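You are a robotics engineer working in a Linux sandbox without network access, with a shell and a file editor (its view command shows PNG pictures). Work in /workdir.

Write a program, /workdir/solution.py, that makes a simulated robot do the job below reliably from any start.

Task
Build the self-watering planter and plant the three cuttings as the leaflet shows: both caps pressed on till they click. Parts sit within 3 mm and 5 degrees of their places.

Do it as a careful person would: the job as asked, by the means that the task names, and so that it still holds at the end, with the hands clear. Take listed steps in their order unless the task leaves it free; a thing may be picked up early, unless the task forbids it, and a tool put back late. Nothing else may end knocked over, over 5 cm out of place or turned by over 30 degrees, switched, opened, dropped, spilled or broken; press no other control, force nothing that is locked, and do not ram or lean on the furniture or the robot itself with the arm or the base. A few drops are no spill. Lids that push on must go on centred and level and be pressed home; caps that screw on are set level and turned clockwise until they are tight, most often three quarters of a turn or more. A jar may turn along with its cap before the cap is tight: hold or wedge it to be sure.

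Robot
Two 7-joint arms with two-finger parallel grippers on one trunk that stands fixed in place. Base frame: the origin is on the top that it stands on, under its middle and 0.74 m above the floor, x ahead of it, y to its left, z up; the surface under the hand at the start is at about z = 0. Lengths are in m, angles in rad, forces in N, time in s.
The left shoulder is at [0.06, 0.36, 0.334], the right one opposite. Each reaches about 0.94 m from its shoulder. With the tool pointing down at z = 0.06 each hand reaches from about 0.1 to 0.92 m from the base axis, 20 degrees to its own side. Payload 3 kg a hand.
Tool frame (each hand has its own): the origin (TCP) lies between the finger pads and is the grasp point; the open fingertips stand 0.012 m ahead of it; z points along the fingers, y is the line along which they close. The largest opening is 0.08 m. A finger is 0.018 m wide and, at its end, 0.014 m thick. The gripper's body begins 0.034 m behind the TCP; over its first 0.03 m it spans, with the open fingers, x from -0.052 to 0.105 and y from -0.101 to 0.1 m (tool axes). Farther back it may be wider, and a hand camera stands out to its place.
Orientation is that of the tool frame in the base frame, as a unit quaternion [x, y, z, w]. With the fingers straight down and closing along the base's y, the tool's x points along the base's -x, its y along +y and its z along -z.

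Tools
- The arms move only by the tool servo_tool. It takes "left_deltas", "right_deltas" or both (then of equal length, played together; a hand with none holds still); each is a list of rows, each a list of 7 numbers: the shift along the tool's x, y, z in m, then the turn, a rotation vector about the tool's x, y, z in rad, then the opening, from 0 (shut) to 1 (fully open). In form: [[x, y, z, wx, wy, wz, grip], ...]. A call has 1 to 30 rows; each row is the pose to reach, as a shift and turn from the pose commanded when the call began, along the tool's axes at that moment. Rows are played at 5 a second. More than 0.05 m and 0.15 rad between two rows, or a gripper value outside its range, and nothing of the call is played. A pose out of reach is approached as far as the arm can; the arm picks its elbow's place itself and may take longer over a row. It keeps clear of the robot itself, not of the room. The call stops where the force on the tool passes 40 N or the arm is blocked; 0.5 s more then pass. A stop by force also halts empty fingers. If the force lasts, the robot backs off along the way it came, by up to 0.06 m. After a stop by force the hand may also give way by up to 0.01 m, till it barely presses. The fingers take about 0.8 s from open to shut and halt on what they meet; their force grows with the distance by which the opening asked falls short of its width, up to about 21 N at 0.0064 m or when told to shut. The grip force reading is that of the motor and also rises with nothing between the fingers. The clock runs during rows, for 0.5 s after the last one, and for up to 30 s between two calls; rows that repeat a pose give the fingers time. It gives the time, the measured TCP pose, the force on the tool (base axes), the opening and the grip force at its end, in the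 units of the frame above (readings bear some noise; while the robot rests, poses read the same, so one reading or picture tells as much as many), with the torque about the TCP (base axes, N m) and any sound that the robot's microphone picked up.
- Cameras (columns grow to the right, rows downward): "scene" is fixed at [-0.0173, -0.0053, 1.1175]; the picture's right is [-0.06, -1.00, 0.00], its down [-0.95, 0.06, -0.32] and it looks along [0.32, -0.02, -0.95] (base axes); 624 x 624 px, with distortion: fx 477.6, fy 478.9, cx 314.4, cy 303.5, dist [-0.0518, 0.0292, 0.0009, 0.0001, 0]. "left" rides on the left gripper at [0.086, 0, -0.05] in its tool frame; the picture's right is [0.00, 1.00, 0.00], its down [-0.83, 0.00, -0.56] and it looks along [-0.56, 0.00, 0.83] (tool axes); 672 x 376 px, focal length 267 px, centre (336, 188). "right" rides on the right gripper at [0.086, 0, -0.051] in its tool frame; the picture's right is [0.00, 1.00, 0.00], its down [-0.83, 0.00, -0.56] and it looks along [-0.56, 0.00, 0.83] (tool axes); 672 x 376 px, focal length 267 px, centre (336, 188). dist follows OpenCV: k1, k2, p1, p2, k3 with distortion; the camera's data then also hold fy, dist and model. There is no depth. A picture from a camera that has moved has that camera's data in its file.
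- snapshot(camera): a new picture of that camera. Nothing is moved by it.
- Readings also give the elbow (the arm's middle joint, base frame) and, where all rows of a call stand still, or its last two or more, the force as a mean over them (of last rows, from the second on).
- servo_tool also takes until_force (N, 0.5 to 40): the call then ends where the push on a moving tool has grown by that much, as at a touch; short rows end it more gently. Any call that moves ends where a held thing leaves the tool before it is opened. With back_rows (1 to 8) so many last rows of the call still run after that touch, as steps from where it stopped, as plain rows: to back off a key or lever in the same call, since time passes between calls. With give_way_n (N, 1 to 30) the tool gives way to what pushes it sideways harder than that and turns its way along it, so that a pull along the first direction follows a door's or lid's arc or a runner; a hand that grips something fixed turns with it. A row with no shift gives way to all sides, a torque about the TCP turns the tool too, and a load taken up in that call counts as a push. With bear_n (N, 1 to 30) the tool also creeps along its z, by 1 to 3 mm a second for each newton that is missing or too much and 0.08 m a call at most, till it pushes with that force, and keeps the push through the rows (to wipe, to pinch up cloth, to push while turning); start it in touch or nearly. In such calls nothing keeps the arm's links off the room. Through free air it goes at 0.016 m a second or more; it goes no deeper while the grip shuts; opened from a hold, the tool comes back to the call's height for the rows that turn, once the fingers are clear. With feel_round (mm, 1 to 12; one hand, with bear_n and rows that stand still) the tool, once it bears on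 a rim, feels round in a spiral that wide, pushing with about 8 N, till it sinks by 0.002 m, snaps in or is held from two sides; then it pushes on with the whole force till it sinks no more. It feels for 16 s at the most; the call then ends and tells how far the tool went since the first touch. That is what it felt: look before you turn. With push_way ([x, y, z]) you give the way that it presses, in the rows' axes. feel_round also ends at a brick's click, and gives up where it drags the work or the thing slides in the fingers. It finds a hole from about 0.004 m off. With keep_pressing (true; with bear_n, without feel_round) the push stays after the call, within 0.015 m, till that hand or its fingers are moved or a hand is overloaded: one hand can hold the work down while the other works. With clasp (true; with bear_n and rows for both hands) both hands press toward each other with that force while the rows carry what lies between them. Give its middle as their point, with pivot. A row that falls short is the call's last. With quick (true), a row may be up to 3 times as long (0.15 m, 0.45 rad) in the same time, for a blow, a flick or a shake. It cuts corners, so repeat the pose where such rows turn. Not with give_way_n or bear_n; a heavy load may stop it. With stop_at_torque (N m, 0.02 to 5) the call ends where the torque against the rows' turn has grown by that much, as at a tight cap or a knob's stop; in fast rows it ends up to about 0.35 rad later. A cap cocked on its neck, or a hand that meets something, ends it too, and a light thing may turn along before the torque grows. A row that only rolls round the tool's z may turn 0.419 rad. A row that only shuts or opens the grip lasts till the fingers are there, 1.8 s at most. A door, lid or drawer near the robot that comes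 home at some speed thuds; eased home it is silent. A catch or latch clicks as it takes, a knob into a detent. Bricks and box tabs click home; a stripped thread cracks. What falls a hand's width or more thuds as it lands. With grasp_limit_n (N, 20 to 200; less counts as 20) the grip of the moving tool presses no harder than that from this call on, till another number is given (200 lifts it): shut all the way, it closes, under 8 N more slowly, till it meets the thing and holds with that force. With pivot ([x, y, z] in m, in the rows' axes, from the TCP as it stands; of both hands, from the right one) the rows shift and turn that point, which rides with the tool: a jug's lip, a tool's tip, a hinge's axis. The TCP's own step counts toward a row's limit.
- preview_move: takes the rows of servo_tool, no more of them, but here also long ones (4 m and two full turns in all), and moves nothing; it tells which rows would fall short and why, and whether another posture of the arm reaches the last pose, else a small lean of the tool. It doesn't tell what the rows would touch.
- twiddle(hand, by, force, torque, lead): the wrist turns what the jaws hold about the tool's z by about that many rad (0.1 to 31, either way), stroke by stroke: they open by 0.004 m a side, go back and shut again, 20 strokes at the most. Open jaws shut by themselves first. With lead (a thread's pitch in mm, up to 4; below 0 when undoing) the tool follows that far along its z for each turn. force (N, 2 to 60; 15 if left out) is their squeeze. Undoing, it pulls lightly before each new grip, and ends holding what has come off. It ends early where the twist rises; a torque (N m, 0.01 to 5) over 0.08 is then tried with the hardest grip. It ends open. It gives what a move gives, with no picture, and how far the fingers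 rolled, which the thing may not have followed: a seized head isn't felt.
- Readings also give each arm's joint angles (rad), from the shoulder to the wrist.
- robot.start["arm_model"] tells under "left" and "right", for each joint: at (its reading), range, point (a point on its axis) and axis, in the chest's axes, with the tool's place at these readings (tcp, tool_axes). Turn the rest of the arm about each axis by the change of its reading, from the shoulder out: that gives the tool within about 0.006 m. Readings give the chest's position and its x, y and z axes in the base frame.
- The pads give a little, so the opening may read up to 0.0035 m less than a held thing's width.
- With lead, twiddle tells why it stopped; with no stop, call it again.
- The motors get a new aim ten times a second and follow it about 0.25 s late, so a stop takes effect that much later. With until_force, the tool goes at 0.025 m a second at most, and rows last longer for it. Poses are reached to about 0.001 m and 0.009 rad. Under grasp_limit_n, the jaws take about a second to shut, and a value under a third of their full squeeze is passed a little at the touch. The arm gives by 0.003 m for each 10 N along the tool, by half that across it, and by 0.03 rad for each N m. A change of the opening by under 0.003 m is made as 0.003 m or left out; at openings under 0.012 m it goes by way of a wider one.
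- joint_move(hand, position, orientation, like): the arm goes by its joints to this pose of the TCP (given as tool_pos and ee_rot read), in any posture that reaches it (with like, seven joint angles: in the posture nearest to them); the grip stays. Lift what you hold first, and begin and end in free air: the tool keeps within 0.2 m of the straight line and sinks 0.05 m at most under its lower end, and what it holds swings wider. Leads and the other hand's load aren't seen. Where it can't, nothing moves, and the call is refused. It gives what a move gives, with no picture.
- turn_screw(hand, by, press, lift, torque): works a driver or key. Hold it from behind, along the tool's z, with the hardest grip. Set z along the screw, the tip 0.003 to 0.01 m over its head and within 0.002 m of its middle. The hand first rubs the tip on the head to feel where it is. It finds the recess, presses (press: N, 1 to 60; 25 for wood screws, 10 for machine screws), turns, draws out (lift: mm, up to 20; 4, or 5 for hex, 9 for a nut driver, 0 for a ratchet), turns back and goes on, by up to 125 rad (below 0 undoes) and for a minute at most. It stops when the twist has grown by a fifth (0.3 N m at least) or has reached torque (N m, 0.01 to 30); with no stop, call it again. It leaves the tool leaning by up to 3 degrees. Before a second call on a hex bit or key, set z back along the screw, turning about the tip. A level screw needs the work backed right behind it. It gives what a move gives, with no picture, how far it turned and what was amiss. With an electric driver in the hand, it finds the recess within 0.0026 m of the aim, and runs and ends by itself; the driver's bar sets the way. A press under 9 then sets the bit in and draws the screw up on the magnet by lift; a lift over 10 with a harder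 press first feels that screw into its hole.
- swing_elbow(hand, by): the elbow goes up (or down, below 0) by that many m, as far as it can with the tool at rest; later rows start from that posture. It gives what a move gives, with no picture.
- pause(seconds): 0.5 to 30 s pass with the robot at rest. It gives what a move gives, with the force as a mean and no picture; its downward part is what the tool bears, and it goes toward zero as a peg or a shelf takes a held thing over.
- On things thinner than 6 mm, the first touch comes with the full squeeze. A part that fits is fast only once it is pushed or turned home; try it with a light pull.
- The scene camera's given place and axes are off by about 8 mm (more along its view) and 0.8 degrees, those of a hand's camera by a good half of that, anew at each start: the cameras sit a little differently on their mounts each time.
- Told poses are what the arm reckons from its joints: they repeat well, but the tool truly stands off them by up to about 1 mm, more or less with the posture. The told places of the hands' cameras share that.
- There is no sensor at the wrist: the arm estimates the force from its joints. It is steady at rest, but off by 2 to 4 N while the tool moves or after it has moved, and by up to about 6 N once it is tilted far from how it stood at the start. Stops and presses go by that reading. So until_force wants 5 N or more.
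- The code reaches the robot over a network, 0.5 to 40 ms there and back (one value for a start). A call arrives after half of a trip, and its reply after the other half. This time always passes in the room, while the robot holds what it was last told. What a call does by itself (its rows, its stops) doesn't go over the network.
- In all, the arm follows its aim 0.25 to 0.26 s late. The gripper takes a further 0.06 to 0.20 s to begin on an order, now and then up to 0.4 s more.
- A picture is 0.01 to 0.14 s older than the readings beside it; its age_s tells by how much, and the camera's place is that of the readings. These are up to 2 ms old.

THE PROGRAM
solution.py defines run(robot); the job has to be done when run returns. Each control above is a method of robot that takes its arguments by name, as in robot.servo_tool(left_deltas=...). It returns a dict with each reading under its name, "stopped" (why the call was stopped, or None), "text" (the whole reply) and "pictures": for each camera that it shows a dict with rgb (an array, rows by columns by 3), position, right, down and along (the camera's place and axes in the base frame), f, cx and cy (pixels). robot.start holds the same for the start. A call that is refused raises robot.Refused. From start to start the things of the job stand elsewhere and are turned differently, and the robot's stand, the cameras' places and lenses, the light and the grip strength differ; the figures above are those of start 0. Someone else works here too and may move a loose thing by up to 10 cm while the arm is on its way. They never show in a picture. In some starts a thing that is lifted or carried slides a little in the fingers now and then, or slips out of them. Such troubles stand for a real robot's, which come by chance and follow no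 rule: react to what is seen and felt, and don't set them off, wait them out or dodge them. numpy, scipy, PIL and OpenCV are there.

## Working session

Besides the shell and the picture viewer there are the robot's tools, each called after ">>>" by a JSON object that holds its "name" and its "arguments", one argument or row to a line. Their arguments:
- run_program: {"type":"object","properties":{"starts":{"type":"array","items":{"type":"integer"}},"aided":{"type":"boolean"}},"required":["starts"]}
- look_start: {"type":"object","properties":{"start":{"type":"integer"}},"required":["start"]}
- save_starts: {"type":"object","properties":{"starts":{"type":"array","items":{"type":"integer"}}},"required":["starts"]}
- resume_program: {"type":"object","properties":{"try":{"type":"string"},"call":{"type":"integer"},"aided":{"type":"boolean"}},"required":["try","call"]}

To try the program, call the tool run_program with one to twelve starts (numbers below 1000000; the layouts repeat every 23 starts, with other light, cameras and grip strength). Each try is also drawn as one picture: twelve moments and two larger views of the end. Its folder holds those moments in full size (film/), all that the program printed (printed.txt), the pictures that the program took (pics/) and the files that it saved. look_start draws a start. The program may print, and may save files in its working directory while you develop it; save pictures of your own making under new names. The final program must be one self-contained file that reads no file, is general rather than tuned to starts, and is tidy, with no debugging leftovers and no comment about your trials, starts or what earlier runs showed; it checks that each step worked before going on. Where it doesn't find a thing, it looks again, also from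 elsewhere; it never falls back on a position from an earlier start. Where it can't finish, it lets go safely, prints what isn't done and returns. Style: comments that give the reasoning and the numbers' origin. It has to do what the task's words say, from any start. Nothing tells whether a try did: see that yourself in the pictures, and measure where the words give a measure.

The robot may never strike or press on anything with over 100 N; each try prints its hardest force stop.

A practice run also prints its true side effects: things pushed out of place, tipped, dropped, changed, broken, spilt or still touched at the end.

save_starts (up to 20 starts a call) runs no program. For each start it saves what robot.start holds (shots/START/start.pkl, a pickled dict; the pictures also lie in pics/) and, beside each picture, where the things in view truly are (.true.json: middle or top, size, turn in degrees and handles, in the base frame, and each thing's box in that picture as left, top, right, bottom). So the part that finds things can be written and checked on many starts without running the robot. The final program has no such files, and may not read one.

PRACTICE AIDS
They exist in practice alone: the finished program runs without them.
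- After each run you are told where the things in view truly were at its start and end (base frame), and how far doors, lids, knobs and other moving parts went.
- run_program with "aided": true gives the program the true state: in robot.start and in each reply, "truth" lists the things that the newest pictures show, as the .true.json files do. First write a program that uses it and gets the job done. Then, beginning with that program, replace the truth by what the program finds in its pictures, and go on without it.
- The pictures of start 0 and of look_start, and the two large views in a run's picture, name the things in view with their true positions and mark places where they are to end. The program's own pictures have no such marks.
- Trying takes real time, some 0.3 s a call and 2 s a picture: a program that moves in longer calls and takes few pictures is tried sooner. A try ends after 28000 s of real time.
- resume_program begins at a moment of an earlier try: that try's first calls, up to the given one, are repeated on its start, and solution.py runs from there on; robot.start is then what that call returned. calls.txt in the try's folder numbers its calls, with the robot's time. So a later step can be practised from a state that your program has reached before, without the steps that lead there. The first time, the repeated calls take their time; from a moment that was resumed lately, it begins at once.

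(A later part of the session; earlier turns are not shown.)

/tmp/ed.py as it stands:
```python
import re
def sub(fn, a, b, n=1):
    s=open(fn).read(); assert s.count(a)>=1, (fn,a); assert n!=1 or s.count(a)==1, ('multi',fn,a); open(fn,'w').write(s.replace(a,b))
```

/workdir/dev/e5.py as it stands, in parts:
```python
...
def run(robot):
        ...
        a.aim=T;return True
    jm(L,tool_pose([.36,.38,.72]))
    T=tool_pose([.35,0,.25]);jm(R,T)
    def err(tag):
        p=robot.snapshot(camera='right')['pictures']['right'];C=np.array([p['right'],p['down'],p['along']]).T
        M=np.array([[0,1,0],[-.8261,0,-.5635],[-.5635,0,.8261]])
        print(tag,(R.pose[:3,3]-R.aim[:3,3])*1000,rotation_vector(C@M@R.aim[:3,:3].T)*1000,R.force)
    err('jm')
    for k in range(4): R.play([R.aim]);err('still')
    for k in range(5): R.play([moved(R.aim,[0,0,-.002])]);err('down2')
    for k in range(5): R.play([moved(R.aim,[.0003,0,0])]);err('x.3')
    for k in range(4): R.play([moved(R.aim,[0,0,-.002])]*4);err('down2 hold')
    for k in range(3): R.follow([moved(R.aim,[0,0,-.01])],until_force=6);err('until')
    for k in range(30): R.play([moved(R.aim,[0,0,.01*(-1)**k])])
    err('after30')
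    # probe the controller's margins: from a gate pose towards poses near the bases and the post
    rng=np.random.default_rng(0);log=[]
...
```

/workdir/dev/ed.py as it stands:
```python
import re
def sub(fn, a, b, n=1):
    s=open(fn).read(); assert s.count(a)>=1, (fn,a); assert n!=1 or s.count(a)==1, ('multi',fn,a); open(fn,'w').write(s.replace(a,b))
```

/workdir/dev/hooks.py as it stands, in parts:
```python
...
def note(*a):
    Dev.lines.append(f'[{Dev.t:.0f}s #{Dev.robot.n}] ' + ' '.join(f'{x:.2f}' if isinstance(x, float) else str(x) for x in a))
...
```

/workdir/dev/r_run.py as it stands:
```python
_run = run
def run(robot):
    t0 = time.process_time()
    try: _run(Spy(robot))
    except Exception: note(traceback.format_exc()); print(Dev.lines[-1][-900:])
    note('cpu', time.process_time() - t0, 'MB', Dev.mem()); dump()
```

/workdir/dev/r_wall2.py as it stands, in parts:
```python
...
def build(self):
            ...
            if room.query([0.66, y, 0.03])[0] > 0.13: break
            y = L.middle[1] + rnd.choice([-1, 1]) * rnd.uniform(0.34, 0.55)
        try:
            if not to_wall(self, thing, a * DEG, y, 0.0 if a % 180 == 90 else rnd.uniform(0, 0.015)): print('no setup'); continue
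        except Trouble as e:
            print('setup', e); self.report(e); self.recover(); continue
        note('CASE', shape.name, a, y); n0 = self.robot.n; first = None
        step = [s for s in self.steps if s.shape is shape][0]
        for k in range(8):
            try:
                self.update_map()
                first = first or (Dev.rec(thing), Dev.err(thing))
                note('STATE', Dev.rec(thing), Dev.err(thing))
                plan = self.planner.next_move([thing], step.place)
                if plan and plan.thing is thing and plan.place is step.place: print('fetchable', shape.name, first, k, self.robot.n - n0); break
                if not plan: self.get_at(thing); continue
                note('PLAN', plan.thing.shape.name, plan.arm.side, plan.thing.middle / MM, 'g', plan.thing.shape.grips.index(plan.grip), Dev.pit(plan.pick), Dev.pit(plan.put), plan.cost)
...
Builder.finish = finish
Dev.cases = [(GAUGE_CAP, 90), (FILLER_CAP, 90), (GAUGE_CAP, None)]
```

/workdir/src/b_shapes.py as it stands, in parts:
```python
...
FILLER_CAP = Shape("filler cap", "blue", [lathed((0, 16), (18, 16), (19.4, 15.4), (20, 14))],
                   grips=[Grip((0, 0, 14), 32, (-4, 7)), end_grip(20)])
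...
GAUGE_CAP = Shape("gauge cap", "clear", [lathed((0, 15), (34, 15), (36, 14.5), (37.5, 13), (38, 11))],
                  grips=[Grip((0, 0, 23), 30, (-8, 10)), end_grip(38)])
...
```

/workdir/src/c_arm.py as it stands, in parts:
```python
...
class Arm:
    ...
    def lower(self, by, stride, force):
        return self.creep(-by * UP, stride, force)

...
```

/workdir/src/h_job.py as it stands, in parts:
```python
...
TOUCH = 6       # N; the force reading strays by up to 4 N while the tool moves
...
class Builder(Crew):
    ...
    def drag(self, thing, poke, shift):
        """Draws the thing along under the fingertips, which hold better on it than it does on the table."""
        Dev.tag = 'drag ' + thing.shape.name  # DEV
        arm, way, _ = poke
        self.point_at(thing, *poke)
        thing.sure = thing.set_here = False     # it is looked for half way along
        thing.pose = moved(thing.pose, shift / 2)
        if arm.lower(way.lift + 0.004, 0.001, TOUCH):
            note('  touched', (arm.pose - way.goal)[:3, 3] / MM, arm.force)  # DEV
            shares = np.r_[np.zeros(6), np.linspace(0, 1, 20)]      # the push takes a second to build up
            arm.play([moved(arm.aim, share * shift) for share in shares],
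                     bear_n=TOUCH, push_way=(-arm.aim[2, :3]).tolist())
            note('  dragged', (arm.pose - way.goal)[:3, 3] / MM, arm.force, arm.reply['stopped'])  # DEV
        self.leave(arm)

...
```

```bash
cd /workdir; ./py - <<'E'
import sys; sys.path.insert(0,'dev')
from ed import sub
sub('src/h_job.py',"if arm.lower(way.lift + 0.004, 0.001, TOUCH):\n            note('  touched'","if arm.lower(way.lift + 0.009, 0.001, TOUCH):      # it may have sunk into the gap behind the table\n            note('  touched'")
sub('dev/r_wall2.py',"for k in range(8):","for k in range(4):")
sub('dev/r_wall2.py',"Dev.cases = [(GAUGE_CAP, 90), (FILLER_CAP, 90), (GAUGE_CAP, None)]","Dev.cases = [(GAUGE_CAP, 90), (FILLER_CAP, 90)]")
E
./build dev/r_wall2.py dev/r_run.py; sed -n 150,228p src/c_arm.py
```

```text
2833 solution.py
            [*s[:3, 3].tolist(), *rotation_vector(s[:3, :3]).tolist(), grip] for s in steps]}

    def play(self, poses, **options):
        """One call of servo_tool. Returns why it ended early, or None."""
        self.read(self.robot.servo_tool(**self.rows(poses), **options))
        stopped = self.reply["stopped"]
        if not stopped and "out of reach" in self.reply["text"]:
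            stopped = "out of reach"
        strayed = np.linalg.norm(self.pose[:3, 3] - poses[-1][:3, 3]) > 0.004
        self.aim = self.pose if stopped or strayed or "bear_n" in options else poses[-1]
        if stopped and "left the tool" in stopped:
            raise Slip(self)
        return stopped

    def heed(self, stopped):
        """On a way that should be free, any early end is trouble."""
        if stopped:
            raise Slip(self) if "left the tool" in stopped else Blocked(f"the {self.side} hand was stopped: {stopped}")

    def move(self, *poses, pace=1.0):
        """Through the poses, at this share of the top speed, easing in and out so that what is
        held does not turn in the pads."""
        knots = [self.aim, *poses]
        lengths = [max(*np.divide(gap_between(a, b), (ROW_SHIFT, ROW_TURN)), 1e-9) for a, b in zip(knots, knots[1:])]
        marks = np.r_[0, np.cumsum(lengths)] / pace
        # Long ways are cut into equal calls, each with half-speed first and last rows, and one
        # more in which the arm comes to rest.
        calls = int(np.ceil(marks[-1] / (ROWS_PER_CALL - 2)))
        for call in range(calls):
            steps = np.r_[0.5, np.ones(int(np.ceil(marks[-1] / calls)) - 1), 0.5, 0]
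            shares = (call + np.cumsum(steps) / steps.sum()) / calls
            places = np.interp(shares * marks[-1], marks, np.arange(len(knots)))
            whole = np.minimum(places.astype(int), len(knots) - 2)
            self.heed(self.play([between(knots[k], knots[k + 1], place - k) for k, place in zip(whole, places)]))

    def creep(self, shift, stride, force):
        """Along the shift, stride a row, till the tool is pushed back with force. True if it was."""
        count = int(np.ceil(np.linalg.norm(shift) / stride))
        poses = [moved(self.aim, shift * k / count) for k in range(1, count + 1)]
        for first in range(0, count, ROWS_PER_CALL):
            stopped = self.play(poses[first:first + ROWS_PER_CALL], until_force=force)
            if stopped:
                self.heed(stopped == "out of reach" and stopped)
                return True
        return False

    def lower(self, by, stride, force):
        return self.creep(-by * UP, stride, force)

    def swing(self, like):
        """To this posture in a straight line of the joints, so that the elbow goes the planned way
        too. Where such a move is refused, rows take the tool along the same way."""
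        poses = self.forward(np.linspace(self.joints, like, 12))[0]
        try:
            self.read(self.robot.joint_move(
                hand=self.side, position=poses[-1, :3, 3].tolist(), like=like.tolist(),
                orientation=Rotation.from_matrix(poses[-1, :3, :3]).as_quat().tolist()))
        except self.robot.Refused:
            self.move(*poses[1:], pace=0.7)
        else:
            self.aim = self.pose
            if np.abs(self.joints - like).max() > 0.08: note('  posture', self.side, (self.joints - like) / DEG, like)  # DEV
            self.heed(self.reply["stopped"])

    def follow(self, postures):
        """Through the postures. If something is in the way, the arm goes back the way it came."""
        for start, end in zip([self.joints, *postures], postures):
            swings = np.linspace(start, end, int(np.abs(end - start).max() / LONGEST_SWING) + 2)
            for before, like in zip(swings, swings[1:]):
                try:
                    self.swing(like)
                except Blocked:
                    self.swing(before)
                    raise

    def set_opening(self, opening, **options):
        """The fingers take up to 0.6 s to begin and 0.8 s for their whole way: 7 rows."""
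        self.opening = float(np.clip(opening, 0, FULL_OPENING))
        self.play([self.aim] * 7, **options)
```

>>> {"name": "run_program", "arguments": {
  "starts": [3,17],
  "aided": true
}}

```text
start 3: the program ran to its end; ended at 685 s after 379 calls; force stops 0; side effects: none; picture: runs/057_start3/film.png
truly, at the start (base frame, m): planter deck middle [0.37, 0.185, 0.018], turned -2.0 degrees; wick middle [0.459, -0.273, 0.018], turned 166.0 degrees; inner pot middle [0.167, 0.059, 0.02], turned -14.0 degrees; wick middle [0.432, -0.141, 0.018], turned 103.0 degrees; inner pot middle [0.443, -0.043, 0.02], turned 143.0 degrees; pothos cutting middle [0.445, -0.642, 0.06], turned 14.0 degrees; wick middle [0.157, -0.269, 0.018], turned -14.0 degrees; inner pot middle [0.113, -0.129, 0.02], turned -88.0 degrees; pothos cutting middle [0.509, -0.451, 0.06], turned -9.0 degrees; gauge tube middle [0.201, -0.135, 0.048], turned -95.0 degrees; cane arch middle [0.415, -0.382, 0.092], turned -90.0 degrees; cane arch middle [0.415, -0.507, 0.092], turned -90.0 degrees; filler cap middle [0.282, 0.373, 0.01], turned 20.0 degrees; gauge cap middle [0.507, 0.305, 0.015], turned -46.0 degrees; leaflet middle [0.639, -0.195, 0.133], turned -92.0 degrees; parts board middle [0.33, -0.445, 0.015], turned -90.0 degrees
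truly, at the end (base frame, m): planter deck middle [0.37, 0.185, 0.018], turned -2.0 degrees; wick middle [0.459, -0.273, 0.018], turned 166.0 degrees; inner pot middle [0.167, 0.059, 0.02], turned -14.0 degrees; wick middle [0.432, -0.141, 0.018], turned 103.0 degrees; inner pot middle [0.443, -0.043, 0.02], turned 143.0 degrees; pothos cutting middle [0.445, -0.642, 0.06], turned 14.0 degrees; wick middle [0.157, -0.269, 0.018], turned -14.0 degrees; inner pot middle [0.113, -0.129, 0.02], turned -88.0 degrees; pothos cutting middle [0.509, -0.451, 0.06], turned -9.0 degrees; gauge tube middle [0.201, -0.135, 0.048], turned -95.0 degrees; gauge float middle [0.235, -0.49, 0.058], turned -90.0 degrees; cane arch middle [0.415, -0.382, 0.092], turned -90.0 degrees; cane arch middle [0.415, -0.507, 0.092], turned -90.0 degrees; filler cap middle [0.656, 0.134, 0.01], turned 132.0 degrees; gauge cap middle [0.416, 0.373, 0.014], turned -53.0 degrees; leaflet middle [0.639, -0.195, 0.133], turned -92.0 degrees
fetched gauge cap (([0.785, -0.593, 0.013], [-0.004, 0.03], 90, -180.0), '[-0.3  0.5  2. ] tilt 90.0/90') 3 195
no setup

start 17: the program ran to its end; ended at 1022 s after 559 calls; force stops 0; side effects: none; picture: runs/057_start17/film.png
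truly, at the start (base frame, m): planter deck middle [0.478, 0.175, 0.018], turned 4.0 degrees; wick middle [0.495, -0.199, 0.018], turned -27.0 degrees; inner pot middle [0.138, 0.0, 0.02], turned -128.0 degrees; pothos cutting middle [0.537, -0.5, 0.06], turned 146.0 degrees; wick middle [0.528, -0.172, 0.018], turned 89.0 degrees; inner pot middle [0.42, -0.162, 0.02], turned -7.0 degrees; pothos cutting middle [0.327, -0.635, 0.06], turned 171.0 degrees; inner pot middle [0.11, -0.16, 0.02], turned -131.0 degrees; pothos cutting middle [0.485, -0.327, 0.06], turned 29.0 degrees; gauge float middle [0.235, -0.49, 0.058], turned -90.0 degrees; cane arch middle [0.415, -0.382, 0.092], turned -90.0 degrees; cane arch middle [0.415, -0.507, 0.092], turned -90.0 degrees; filler cap middle [0.409, 0.291, 0.01], turned 36.0 degrees; gauge cap middle [0.136, 0.168, 0.015], turned 60.0 degrees; leaflet middle [0.661, -0.176, 0.133], turned -89.0 degrees; parts board middle [0.33, -0.445, 0.015], turned -90.0 degrees
truly, at the end (base frame, m): planter deck middle [0.478, 0.175, 0.018], turned 4.0 degrees; wick middle [0.495, -0.199, 0.018], turned -27.0 degrees; inner pot middle [0.138, 0.0, 0.02], turned -128.0 degrees; pothos cutting middle [0.537, -0.5, 0.06], turned 146.0 degrees; wick middle [0.528, -0.172, 0.018], turned 89.0 degrees; inner pot middle [0.42, -0.162, 0.02], turned -7.0 degrees; pothos cutting middle [0.327, -0.635, 0.06], turned 171.0 degrees; pothos cutting middle [0.485, -0.327, 0.06], turned 29.0 degrees; gauge float middle [0.235, -0.49, 0.058], turned -90.0 degrees; cane arch middle [0.415, -0.382, 0.092], turned -90.0 degrees; cane arch middle [0.415, -0.507, 0.092], turned -90.0 degrees; filler cap middle [0.389, 0.408, 0.01], turned -109.0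 degrees; gauge cap middle [0.459, -0.031, 0.015], turned 127.0 degrees
fetched gauge cap (([0.785, -0.68, 0.014], [-0.004, 0.031], 90, -180.0), '[-0.4 -0.6  1.2] tilt 90.9/90') 3 255
setup the right hand was stopped: out of reach
Trouble: the right hand was stopped: out of reach.
```

```bash
cd /workdir; for s in 3 17; do echo == $s; grep -n "CASE\|STATE\|PLAN\|touched\|dragged\|TROUBLE\|setup\|found\|width" runs/057_start$s/log.txt | cut -c1-220; done
```

```text
== 3
84:[160s #109] setup [ 715.  -593.4    0. ]
91:[183s #120]   width 37.40
100:[237s #151] CASE gauge cap 90 -0.59
127:[289s #195] STATE ([0.785, -0.593, 0.013], [-0.004, 0.03], 90, -180.0) [-0.3  0.5  2. ] tilt 90.0/90
128:[289s #195] PLAN drag gauge cap [ 784.7 -592.5   15. ] [-22.5  -9.3   0. ] right p66y-165 3.48
131:[323s #201]   touched [-0.3  0.4 -2.4] [ 1.  -0.3 -1.3]
132:[329s #202]   dragged [-22.1  -8.2 -13.6] [ 4.2 -1.   4.4] None
147:[352s #223] STATE ([0.785, -0.593, 0.013], [-0.004, 0.031], 90, -179.0) [-1.2 -0.4  2.3] tilt 88.9/90
148:[352s #223] PLAN drag gauge cap [ 783.8 -593.4   15.3] [-22.5  -9.3   0. ] right p66y-165 5.47
151:[393s #229]   touched [ 1.2  0.2 -3.1] [ 0.9 -0.2  1.2]
152:[398s #230]   dragged [-19.3  -7.3 -14.4] [5.1 1.  5.5] None
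168:[439s #263] STATE ([0.786, -0.592, 0.013], [-0.005, 0.031], 90, -180.0) [-1.3  1.1  2.2] tilt 90.8/90
169:[439s #263] PLAN drag gauge cap [ 784.7 -590.9   15.2] [-22.4  -9.3   0. ] right p66y-165 7.53
172:[482s #273]   touched [-1.  -1.3 -2.1] [ 0.7 -1.3  1.5]
173:[487s #274]   dragged [-20.1  -9.3 -13.9] [5.1 1.5 5.5] None
188:[536s #310] STATE ([0.777, -0.59, 0.014], [-0.004, 0.032], 90, -172.0) [-1.1  1.1  2.1] tilt 86.5/90
189:[536s #310] PLAN gauge cap right [ 775.9 -588.9   16.1] g 1 p-31y7 p-31y125 6.60
196:[584s #323]   width 37.30
210:[614s #346] setup [ 715.  -647.1    0. ]
217:[662s #359]   width 30.60
== 17
83:[179s #123] setup [ 715.  -680.2    0. ]
90:[206s #136]   width 37.40
102:[265s #169] CASE gauge cap 270 -0.68
137:[342s #231] STATE ([0.785, -0.68, 0.014], [-0.004, 0.031], 90, -180.0) [-0.4 -0.6  1.2] tilt 90.9/90
138:[342s #231] PLAN drag gauge cap [ 784.6 -680.6   15.2] [-22.5  -9.3   0. ] right p66y-165 3.47
141:[377s #237]   touched [ 1.4 -0.9 -2.1] [-1.4 -0.1  2.1]
142:[383s #238]   dragged [-19.5  -9.2 -14.2] [3.6 0.9 5.8] None
158:[434s #277] STATE ([0.778, -0.677, 0.014], [-0.007, 0.035], 90, -178.0) [-0.1 -1.6  1. ] tilt 90.1/90
159:[434s #277] PLAN drag gauge cap [ 777.9 -678.6   15. ] [-22.7   9.4   0. ] right p66y-165 5.53
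162:[482s #288]   touched [ 0.8  0.5 -1.7] [-1.3 -1.4  0. ]
163:[488s #289]   dragged [-23.5   8.3  -6.7] [-4.2 -2.3  5.7] None
179:[543s #331] STATE ([0.786, -0.673, 0.013], [-0.005, 0.031], 90, -180.0) [-1.4 -1.1  2.3] tilt 91.1/90
180:[543s #331] PLAN drag gauge cap [ 784.6 -674.1   15.3] [-22.5   9.3   0. ] right p-44y-0 4.71
183:[582s #340]   touched [-0.2 -0.1 -3.2] [-1.1 -1.2 -0.3]
184:[588s #341]   dragged [-23.1   6.8  -7.8] [-3.4 -1.6  4.8] None
199:[657s #389] STATE ([0.757, -0.663, 0.015], [-0.006, 0.036], 90, -9.0) [-0.6 -1.5  0.4] tilt 88.6/90
200:[657s #389] PLAN gauge cap right [ 756.4 -664.5   15.4] g 1 p-25y-9 p-25y126 5.94
207:[690s #402]   width 37.60
221:[718s #424] setup [ 715.  -587.9    0. ]
229:[769s #438]   width 30.70
243:[832s #467]   width 31.30
257:[898s #497]   width 30.70
271:[964s #527]   width 31.20
281:[1018s #557] TROUBLE the right hand was stopped: out of reach
```

```bash
cd /workdir; ls dev | tr '\n' ' '; echo; ls runs | tail -30; cat dev/r_run.py; cat runs/051_start263/printed.txt runs/052_start273/printed.txt 2>/dev/null
```

```text
around.sh base.py cal8.pkl cal8b.pkl closeup.py colstat.py crops.py drops.sh e1.py e2.py e3.py e4.py e5.py ed.py fit_leaf.py fromrun.py hooks.py kin.py layouts.py leafvol.py lg load.py m1.py m2.py m3.py m4.py m5.py m6.py mon.sh mont.py mouthlib.py mouthset.py offjob.py offline.py old_g_crew.txt old_h_job.txt oldviews.py r_arch.py r_cap.py r_dragtest.py r_drop.py r_fault.py r_fric.py r_map.py r_probe.py r_probe2.py r_resume.py r_rock.py r_run.py r_short.py r_survey.py r_wall.py r_wall2.py resid.py resid2.py resid3.py rv.py shorts.py show.py slides.py study.py t1.py t2.py t_arch.py t_cal.py t_cal2.py t_cal3.py t_cap.py t_cap2.py t_cap3.py t_drag.py t_drag2.py t_drag3.py t_drop.py t_edge.py t_find.py t_find0.py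 t_fing.py t_ghost.py t_guide.py t_mouth.py t_mouth0.py t_mouth2.py t_survey.py t_swing.py t_topple.py t_wall.py t_wall2.py t_wall3.py t_wall4.py t_wall5.py topple0.txt trace.py truth.py vis0.py why.py why2.py 
049_start20
049_start25
049_start5
050_start17
050_start48
051_start263
051_start264
051_start265
051_start266
051_start267
051_start268
051_start269
051_start270
052_start271
052_start272
052_start273
052_start274
052_start275
052_start276
053_start10
053_start20
053_start9
054_start16
054_start20
055_start16
055_start3
056_start17
056_start3
057_start17
057_start3
_run = run
def run(robot):
    t0 = time.process_time()
    try: _run(Spy(robot))
    except Exception: note(traceback.format_exc()); print(Dev.lines[-1][-900:])
    note('cpu', time.process_time() - t0, 'MB', Dev.mem()); dump()
Trouble: a part slipped out of the left hand.
Trouble: the filler cap is not to be found.
Not done: filler cap, pot, pot, pot, gauge tube, gauge float, gauge cap, cane arch, cane arch, cutting, cutting, cutting.
Trouble: a part slipped out of the right hand.
Trouble: the gauge cap is not to be found.
Not done: gauge cap, cane arch, cane arch, cutting, cutting, cutting.
```

```bash
cd /workdir; sed -n 140,265p src/g_crew.py; grep -n "CAP" src/b_shapes.py; grep -n "class Thing" -A32 src/b_shapes.py
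```

```text
    def sweep(self):
        """Views of the whole table, each time from other places. One takes in about 0.4 x 0.7 m."""
        xs, ys = (np.linspace(low + 0.1, high - 0.1, count) for (low, high), count in zip(self.planner.table.T, (3, 5)))
        return [view for k, y in enumerate(ys) for x in xs[::1 - 2 * (k % 2)]
                for view in self.look_round(np.array([x, y, 0.02]), 0.1, 0.33, 1)]

    # -- the map

    def survey(self):
        """Photographs the table, calibrates the cameras and looks for all things."""
        def rows(arm, ys):
            """The near row looks back to the robot's feet, the far one out to the table's edge."""
            poses = [tool_pose([x, y * np.sign(arm.base[1]), 0.45], 0, pitch * DEG) for k, y in enumerate(ys)
                     for x, pitch in ((0.47, 20), (0.33, 45))[::1 - 2 * (k % 2)]]
            return [view for pose in poses for view in self.look_from([arm], pose[None])]

        Dev.tag = 'survey'  # DEV
        for arm in self.arms:
            self.rise(arm, 0.4)
        views = []
        for arm in self.arms:
            own = rows(arm, (0.38, 0.12))
            set_gains(arm, own)
            views += own
        self.planner.set_table(table_edges(views))
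        for arm in self.arms[::-1]:
            outer = abs(self.planner.table[int(arm.base[1] > 0), 1]) - 0.08
            views += rows(arm, [min(outer, 0.64)] * bool(outer > 0.48))
        self.planner.set_table(table_edges(views))
        note('table0', self.planner.table.ravel() / MM)  # DEV

        # Turned end for end, three of the trough's four rings would still fit: 0.76 of its edges.
        for least in (0.85, 0.8, 0.6):
            evidence = Evidence(views, TROUGH.colour, [], self.planner.table, self.planner.table, 0.07)
            for self.trough.pose, _ in list(search(TROUGH, evidence, self.random))[:1]:
                Dev.tag = 'calib'  # DEV
                close = [view for arm in self.arms for side in np.sign(arm.base[1:2])
                         for x, y, z, yaw, pitch in TROUGH_VIEWS for view in self.look_from([arm], tool_pose(
                             self.trough.pose[:3, 3] + [x, side * y, z], side * yaw * DEG, pitch * DEG)[None])]
                support = calibrate(self.trough, close)
                note('calib', support, [a.camera_error[:3, 3] / MM for a in self.arms], self.trough.pose[:3, 3] / MM)  # DEV
                if support > least:
                    self.trough.lost, self.trough.sure, self.trough.fitted = False, True, True
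                    self.planner.set_table(table_edges(views))      # now to 3 mm instead of 12
                    note('table', self.planner.table.ravel() / MM)  # DEV
                    return self.find_lost(views + close, self.planner.table)
            views += self.sweep()
        raise DeadEnd("the trough is not to be found")

    def shift(self, thing, pose):
        """Gives a thing its new pose. All that is fitted in the planter goes along with the trough
        or the deck."""
        change = pose @ inverse(thing.pose)
        for other in self.things:
            if other is thing or (other.fitted and thing.fitted and thing.shape.large):
                other.pose, other.lost, other.sure = change @ other.pose, False, True

    def find_lost(self, views, area):
        for thing in self.things:
            found = thing.lost and find(thing.shape, views, self.others(thing), self.planner.table, area, self.random)
            if found:
                self.shift(thing, found.pose)
                thing.sure, thing.set_here = found.sure, False
            if found is not False and found is not np.False_: note('find', thing.shape.name, found and (found.middle / MM).round(), found and found.sure, Dev.top(), found and Dev.err(thing))  # DEV

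    def inspect(self, thing):
        """Measures a thing anew in close views from all sides. If it is not there, it is lost. The
        views are aimed by its old pose, so where that proves far off, they are taken once more."""
        Dev.tag = 'inspect ' + thing.shape.name  # DEV
        distance = 0.09 + thing.shape.extent
        likely = thing.pose if thing.set_here or thing.fitted else None
        for _ in range(2):
            middle, axis = thing.middle, thing.pose[:3, 2]
            views = self.look_round(middle, 0.75 * distance, distance, 5, thing)
            for side in (-1, 1) if thing.shape in CAPS and abs(axis[2]) < 0.5 else ():      # into its ends
                views += self.look_at(middle, 0.13 * side * axis + 0.11 * UP, thing)
            area = middle[:2] + np.array([[-1], [1]]) * (thing.shape.extent + 0.03)
            found = find(thing.shape, views, self.others(thing), self.planner.table, area, self.random, likely)
            note('inspect', thing.shape.name, len(views), found and (found.middle / MM).round(), Dev.top(), Dev.err(thing))  # DEV
            thing.lost = not found
            if found:
                self.shift(thing, found.pose)
            if np.linalg.norm(thing.middle - middle) < 0.02 and abs(thing.pose[:3, 2] @ axis) > 0.8:
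                break

    def update_map(self):
        """Finds what is lost: round the place where it surely was, or else all over the table.
        Then takes a close look at what has been seen only vaguely."""
        sweeps = 0
        for _ in range(3 * len(self.things)):
            lost = [thing for thing in self.things if thing.lost]
            vague = [thing for thing in self.things if not thing.sure]
            if not lost and not vague:
                return
            if not lost:
                self.inspect(vague[0])
                continue
            for arm in self.arms:
                self.rise(arm, SAFE_HEIGHT + 0.06)
            if lost[0].sure:
                Dev.tag = 'near ' + lost[0].shape.name  # DEV
                lost[0].sure, spot = False, lost[0].middle * [1, 1, 0] + 0.02 * UP
                area = spot[:2] + np.array([[-1], [1]]) * (lost[0].shape.extent + 0.2)
                self.find_lost(self.look_round(spot, 0.13, 0.3, 4, lost[0]), area)
            elif sweeps < 3:
                Dev.tag = 'sweep'  # DEV
                sweeps += 1
                self.find_lost(self.sweep(), self.planner.table + [[-0.04], [0.04]])    # it may overhang an edge
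            else:
                break
        raise DeadEnd(f"the {(lost + vague)[0].shape.name} is not to be found")

    def measure(self, thing, views, slide):
        """Fits a thing that rests where it is to the views: it may have slid by about slide, and
        turned accordingly. False if they show that it is not there."""
        turn_shows = bool(thing.shape.turns or thing.shape.large or not thing.standing)
        spin = slide / max(thing.shape.extent, 0.02) * turn_shows
        trial, others = Thing(thing.shape, thing.pose), self.others(thing)
        # Its height is known, but the camera's only to about 0.7 mm.
        support, count = align(trial, views, others, [slide, slide, 0.0007, 0, 0, spin], 0.002 + 1.5 * slide)
        colour = colour_shown(trial, views, others)
        note('  measure', thing.shape.name, support, count, colour, (trial.pose - thing.pose)[:3, 3] / MM, 'err', Dev.err(trial))  # DEV
        if count >= 20 and borne_out(support, colour):
            self.shift(thing, moved(trial.pose, (thing.pose - trial.pose)[2, 3] * UP))
        return count < 20 or borne_out(support, colour)
227:FILLER_CAP = Shape("filler cap", "blue", [lathed((0, 16), (18, 16), (19.4, 15.4), (20, 14))],
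241:GAUGE_CAP = Shape("gauge cap", "clear", [lathed((0, 15), (34, 15), (36, 14.5), (37.5, 13), (38, 11))],
243:CAPS = (FILLER_CAP, GAUGE_CAP)
149:class Thing:
150-    def __init__(self, shape, pose):
151-        self.shape, self.pose = shape, pose
152-        self.held = False
153-        self.fitted = False     # sits in its place in the planter
154-        self.lift = PICK_LIFT   # how far straight up it has to be lifted from where it is
155-        self.lost = False       # it is not where its pose says
156-        self.sure = True        # its pose is, or was till it was lost, good enough to plan a grip
157-        self.set_here = False   # the robot itself has set it where it is
158-        self.clicked = False    # a cap that was heard to snap on
159-        self.presses = 0        # how often a cap was pressed in vain since it was set on
160-        self.early_moves = 3    # how often it may still be moved before its turn
161-
162-    @property
163-    def pose(self):
164-        return self._pose
165-
166-    @pose.setter
167-    def pose(self, pose):
168-        """Each measurement builds on the last, so rounding errors would grow if left in."""
169-        self._pose = trued(pose)
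170-
171-    @property
172-    def middle(self):
173-        return placed(self.pose, self.shape.middle)
174-
175-    @property
176-    def bottom(self):
177-        return placed(self.pose, self.shape.corners)[:, 2].min()
178-
179-    @property
180-    def standing(self):
181-        return bool(tilt_of(self.pose) < 0.3)
```

```bash
cd /workdir; cat dev/r_resume.py; sed -n 222,243p src/b_shapes.py; grep -n -i "left the tool\|slip" runs/051_start263/calls.txt runs/052_start273/calls.txt | cut -c1-300; wc -l runs/051_start263/calls.txt runs/052_start273/calls.txt; ls runs/051_start263 runs/051_start263/film; cat dev/t_wall.py
```

```text
# a resumed start has no pictures
_run0 = run
def run(robot):
    st = dict(robot.start); st['pictures'] = dict(st.get('pictures') or {})
    for side in ('left', 'right'):
        if side not in st['pictures']: st['pictures'][side] = robot.snapshot(camera=side)['pictures'][side]
    robot.start = st
    _run0(robot)
    solid=lambda points: cdist(points[:, :2], [*POT_PLACES, GAUGE_PLACE]).min(1) > 27)

WICK = Shape("wick", "cream", [lathed((0, 5), (1, 6), (35, 6), (36, 5))],
             marks=[circle_mark((0, 0, 36), 5.2, 0)],
             grips=[Grip((0, 0, 29), 12, (-11, 10)), end_grip(36)])
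FILLER_CAP = Shape("filler cap", "blue", [lathed((0, 16), (18, 16), (19.4, 15.4), (20, 14))],
                   grips=[Grip((0, 0, 14), 32, (-4, 7)), end_grip(20)])
POT = Shape("pot", "clay", [lathed((0, 20), (26, 23.5)), lathed((26, 28), (40, 28))],
            marks=[circle_mark((0, 0, 40), 24.5, -1)],
            grips=[Grip((0, 0, 38), 56, (-5, 5))])
# The tube is held just under its collar, where the pads lie on it over their whole height.
TUBE = Shape("gauge tube", "green", [lathed((0, 10), (1, 11), (95, 11)), lathed((82, 14), (86, 14))],
             marks=[circle_mark((0, 0, 95), 8, -1)],
             grips=[Grip((0, 0, 70), 22, (-20, 1), passing=28), Grip((0, 0, 86), 28, (-2, 3), cost=0.7),
                    Grip((0, 0, 35), 22, (-28, 12), cost=1.5)])
FLOAT = Shape("gauge float", "red", [
    lathed((0, 5), (2, 7), (30, 7), (35, 2.6)), lathed((35, 2.6), (83, 2.6)),
    lathed((83, 2.6), (87, 6), (102, 6), (105, 4))],
    grips=[Grip((0, 0, 103), 12, (-8, 3)), Grip((0, 0, 20), 14, (-6, 6), cost=1)])
GAUGE_CAP = Shape("gauge cap", "clear", [lathed((0, 15), (34, 15), (36, 14.5), (37.5, 13), (38, 11))],
                  grips=[Grip((0, 0, 23), 30, (-8, 10)), end_grip(38)])
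CAPS = (FILLER_CAP, GAUGE_CAP)
  748 runs/051_start263/calls.txt
  823 runs/052_start273/calls.txt
 1571 total
runs/051_start263:
calls.txt
film
film.png
pics
printed.txt
solution.py

runs/051_start263/film:
00_0s.png
01_33s.png
02_67s.png
03_137s.png
04_193s.png
05_267s.png
06_380s.png
07_523s.png
08_717s.png
09_838s.png
10_982s.png
11_1099s.png
# plans for parts at the back wall.  usage: t_wall.py seed n
from offline import *
def case(s,shape,rng,gap=None,a=None,y=None):
    P=world(s); steps=leaflet_steps(P.all(TROUGH)[0]); k=[st.shape for st in steps].index(shape)
    for st in steps[:k]:
        loose=[t for t in P.all(st.shape) if not t.fitted]
        t=min(loose,key=lambda t:np.linalg.norm(t.middle-st.seat[:3,3])); t.pose=st.seat; t.fitted=True; st.thing=t
    t=P.all(shape)[0]; L=P.all(LEAFLET)[0]; wall=P.fence[1,0]
    a=rng.choice([np.pi/2,rng.uniform(0,np.pi)])+np.pi*rng.integers(2) if a is None else a
    gap=(0 if abs(np.cos(a))<1e-3 else rng.uniform(0,.03)) if gap is None else gap
    while y is None or abs(y-L.middle[1])<.27: y=rng.uniform(*(P.table[:,1]+[.04,-.04]))
    q=Thing(shape,turn(z=a)@turn(y=np.pi/2)@turn(z=rng.uniform(0,7))); pose=q.set_down(np.array([0,y,0]),False)
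    t.pose=moved(pose,[wall-gap-placed(pose,shape.corners)[:,0].max(),0,0])
    return P,steps[k],t,a,gap,y-L.middle[1]
if __name__=='__main__':
  for n in range(int(sys.argv[2])):
    rng=np.random.default_rng([int(sys.argv[1]),n]); s=int(rng.integers(23)); shape=[GAUGE_CAP,FILLER_CAP,GAUGE_CAP,FILLER_CAP,POT][n%5]
    P,st,t,a,gap,dy=case(s,shape,rng); t0=time.time(); m=P.next_move([t],st.place); d=None if m else P.dragging_move(t)
    print(n,s,shape.name,(t.middle/MM).round(),f'yaw {a/DEG:.0f} gap {gap/MM:.0f} dy {dy/MM:.0f}:',desc(m) if m else d and f'drag {(d[1]/MM).round()} p{pit(d[0][1])} {d[0][1].cost:.1f}',f'{time.time()-t0:.0f}s',flush=True)
```

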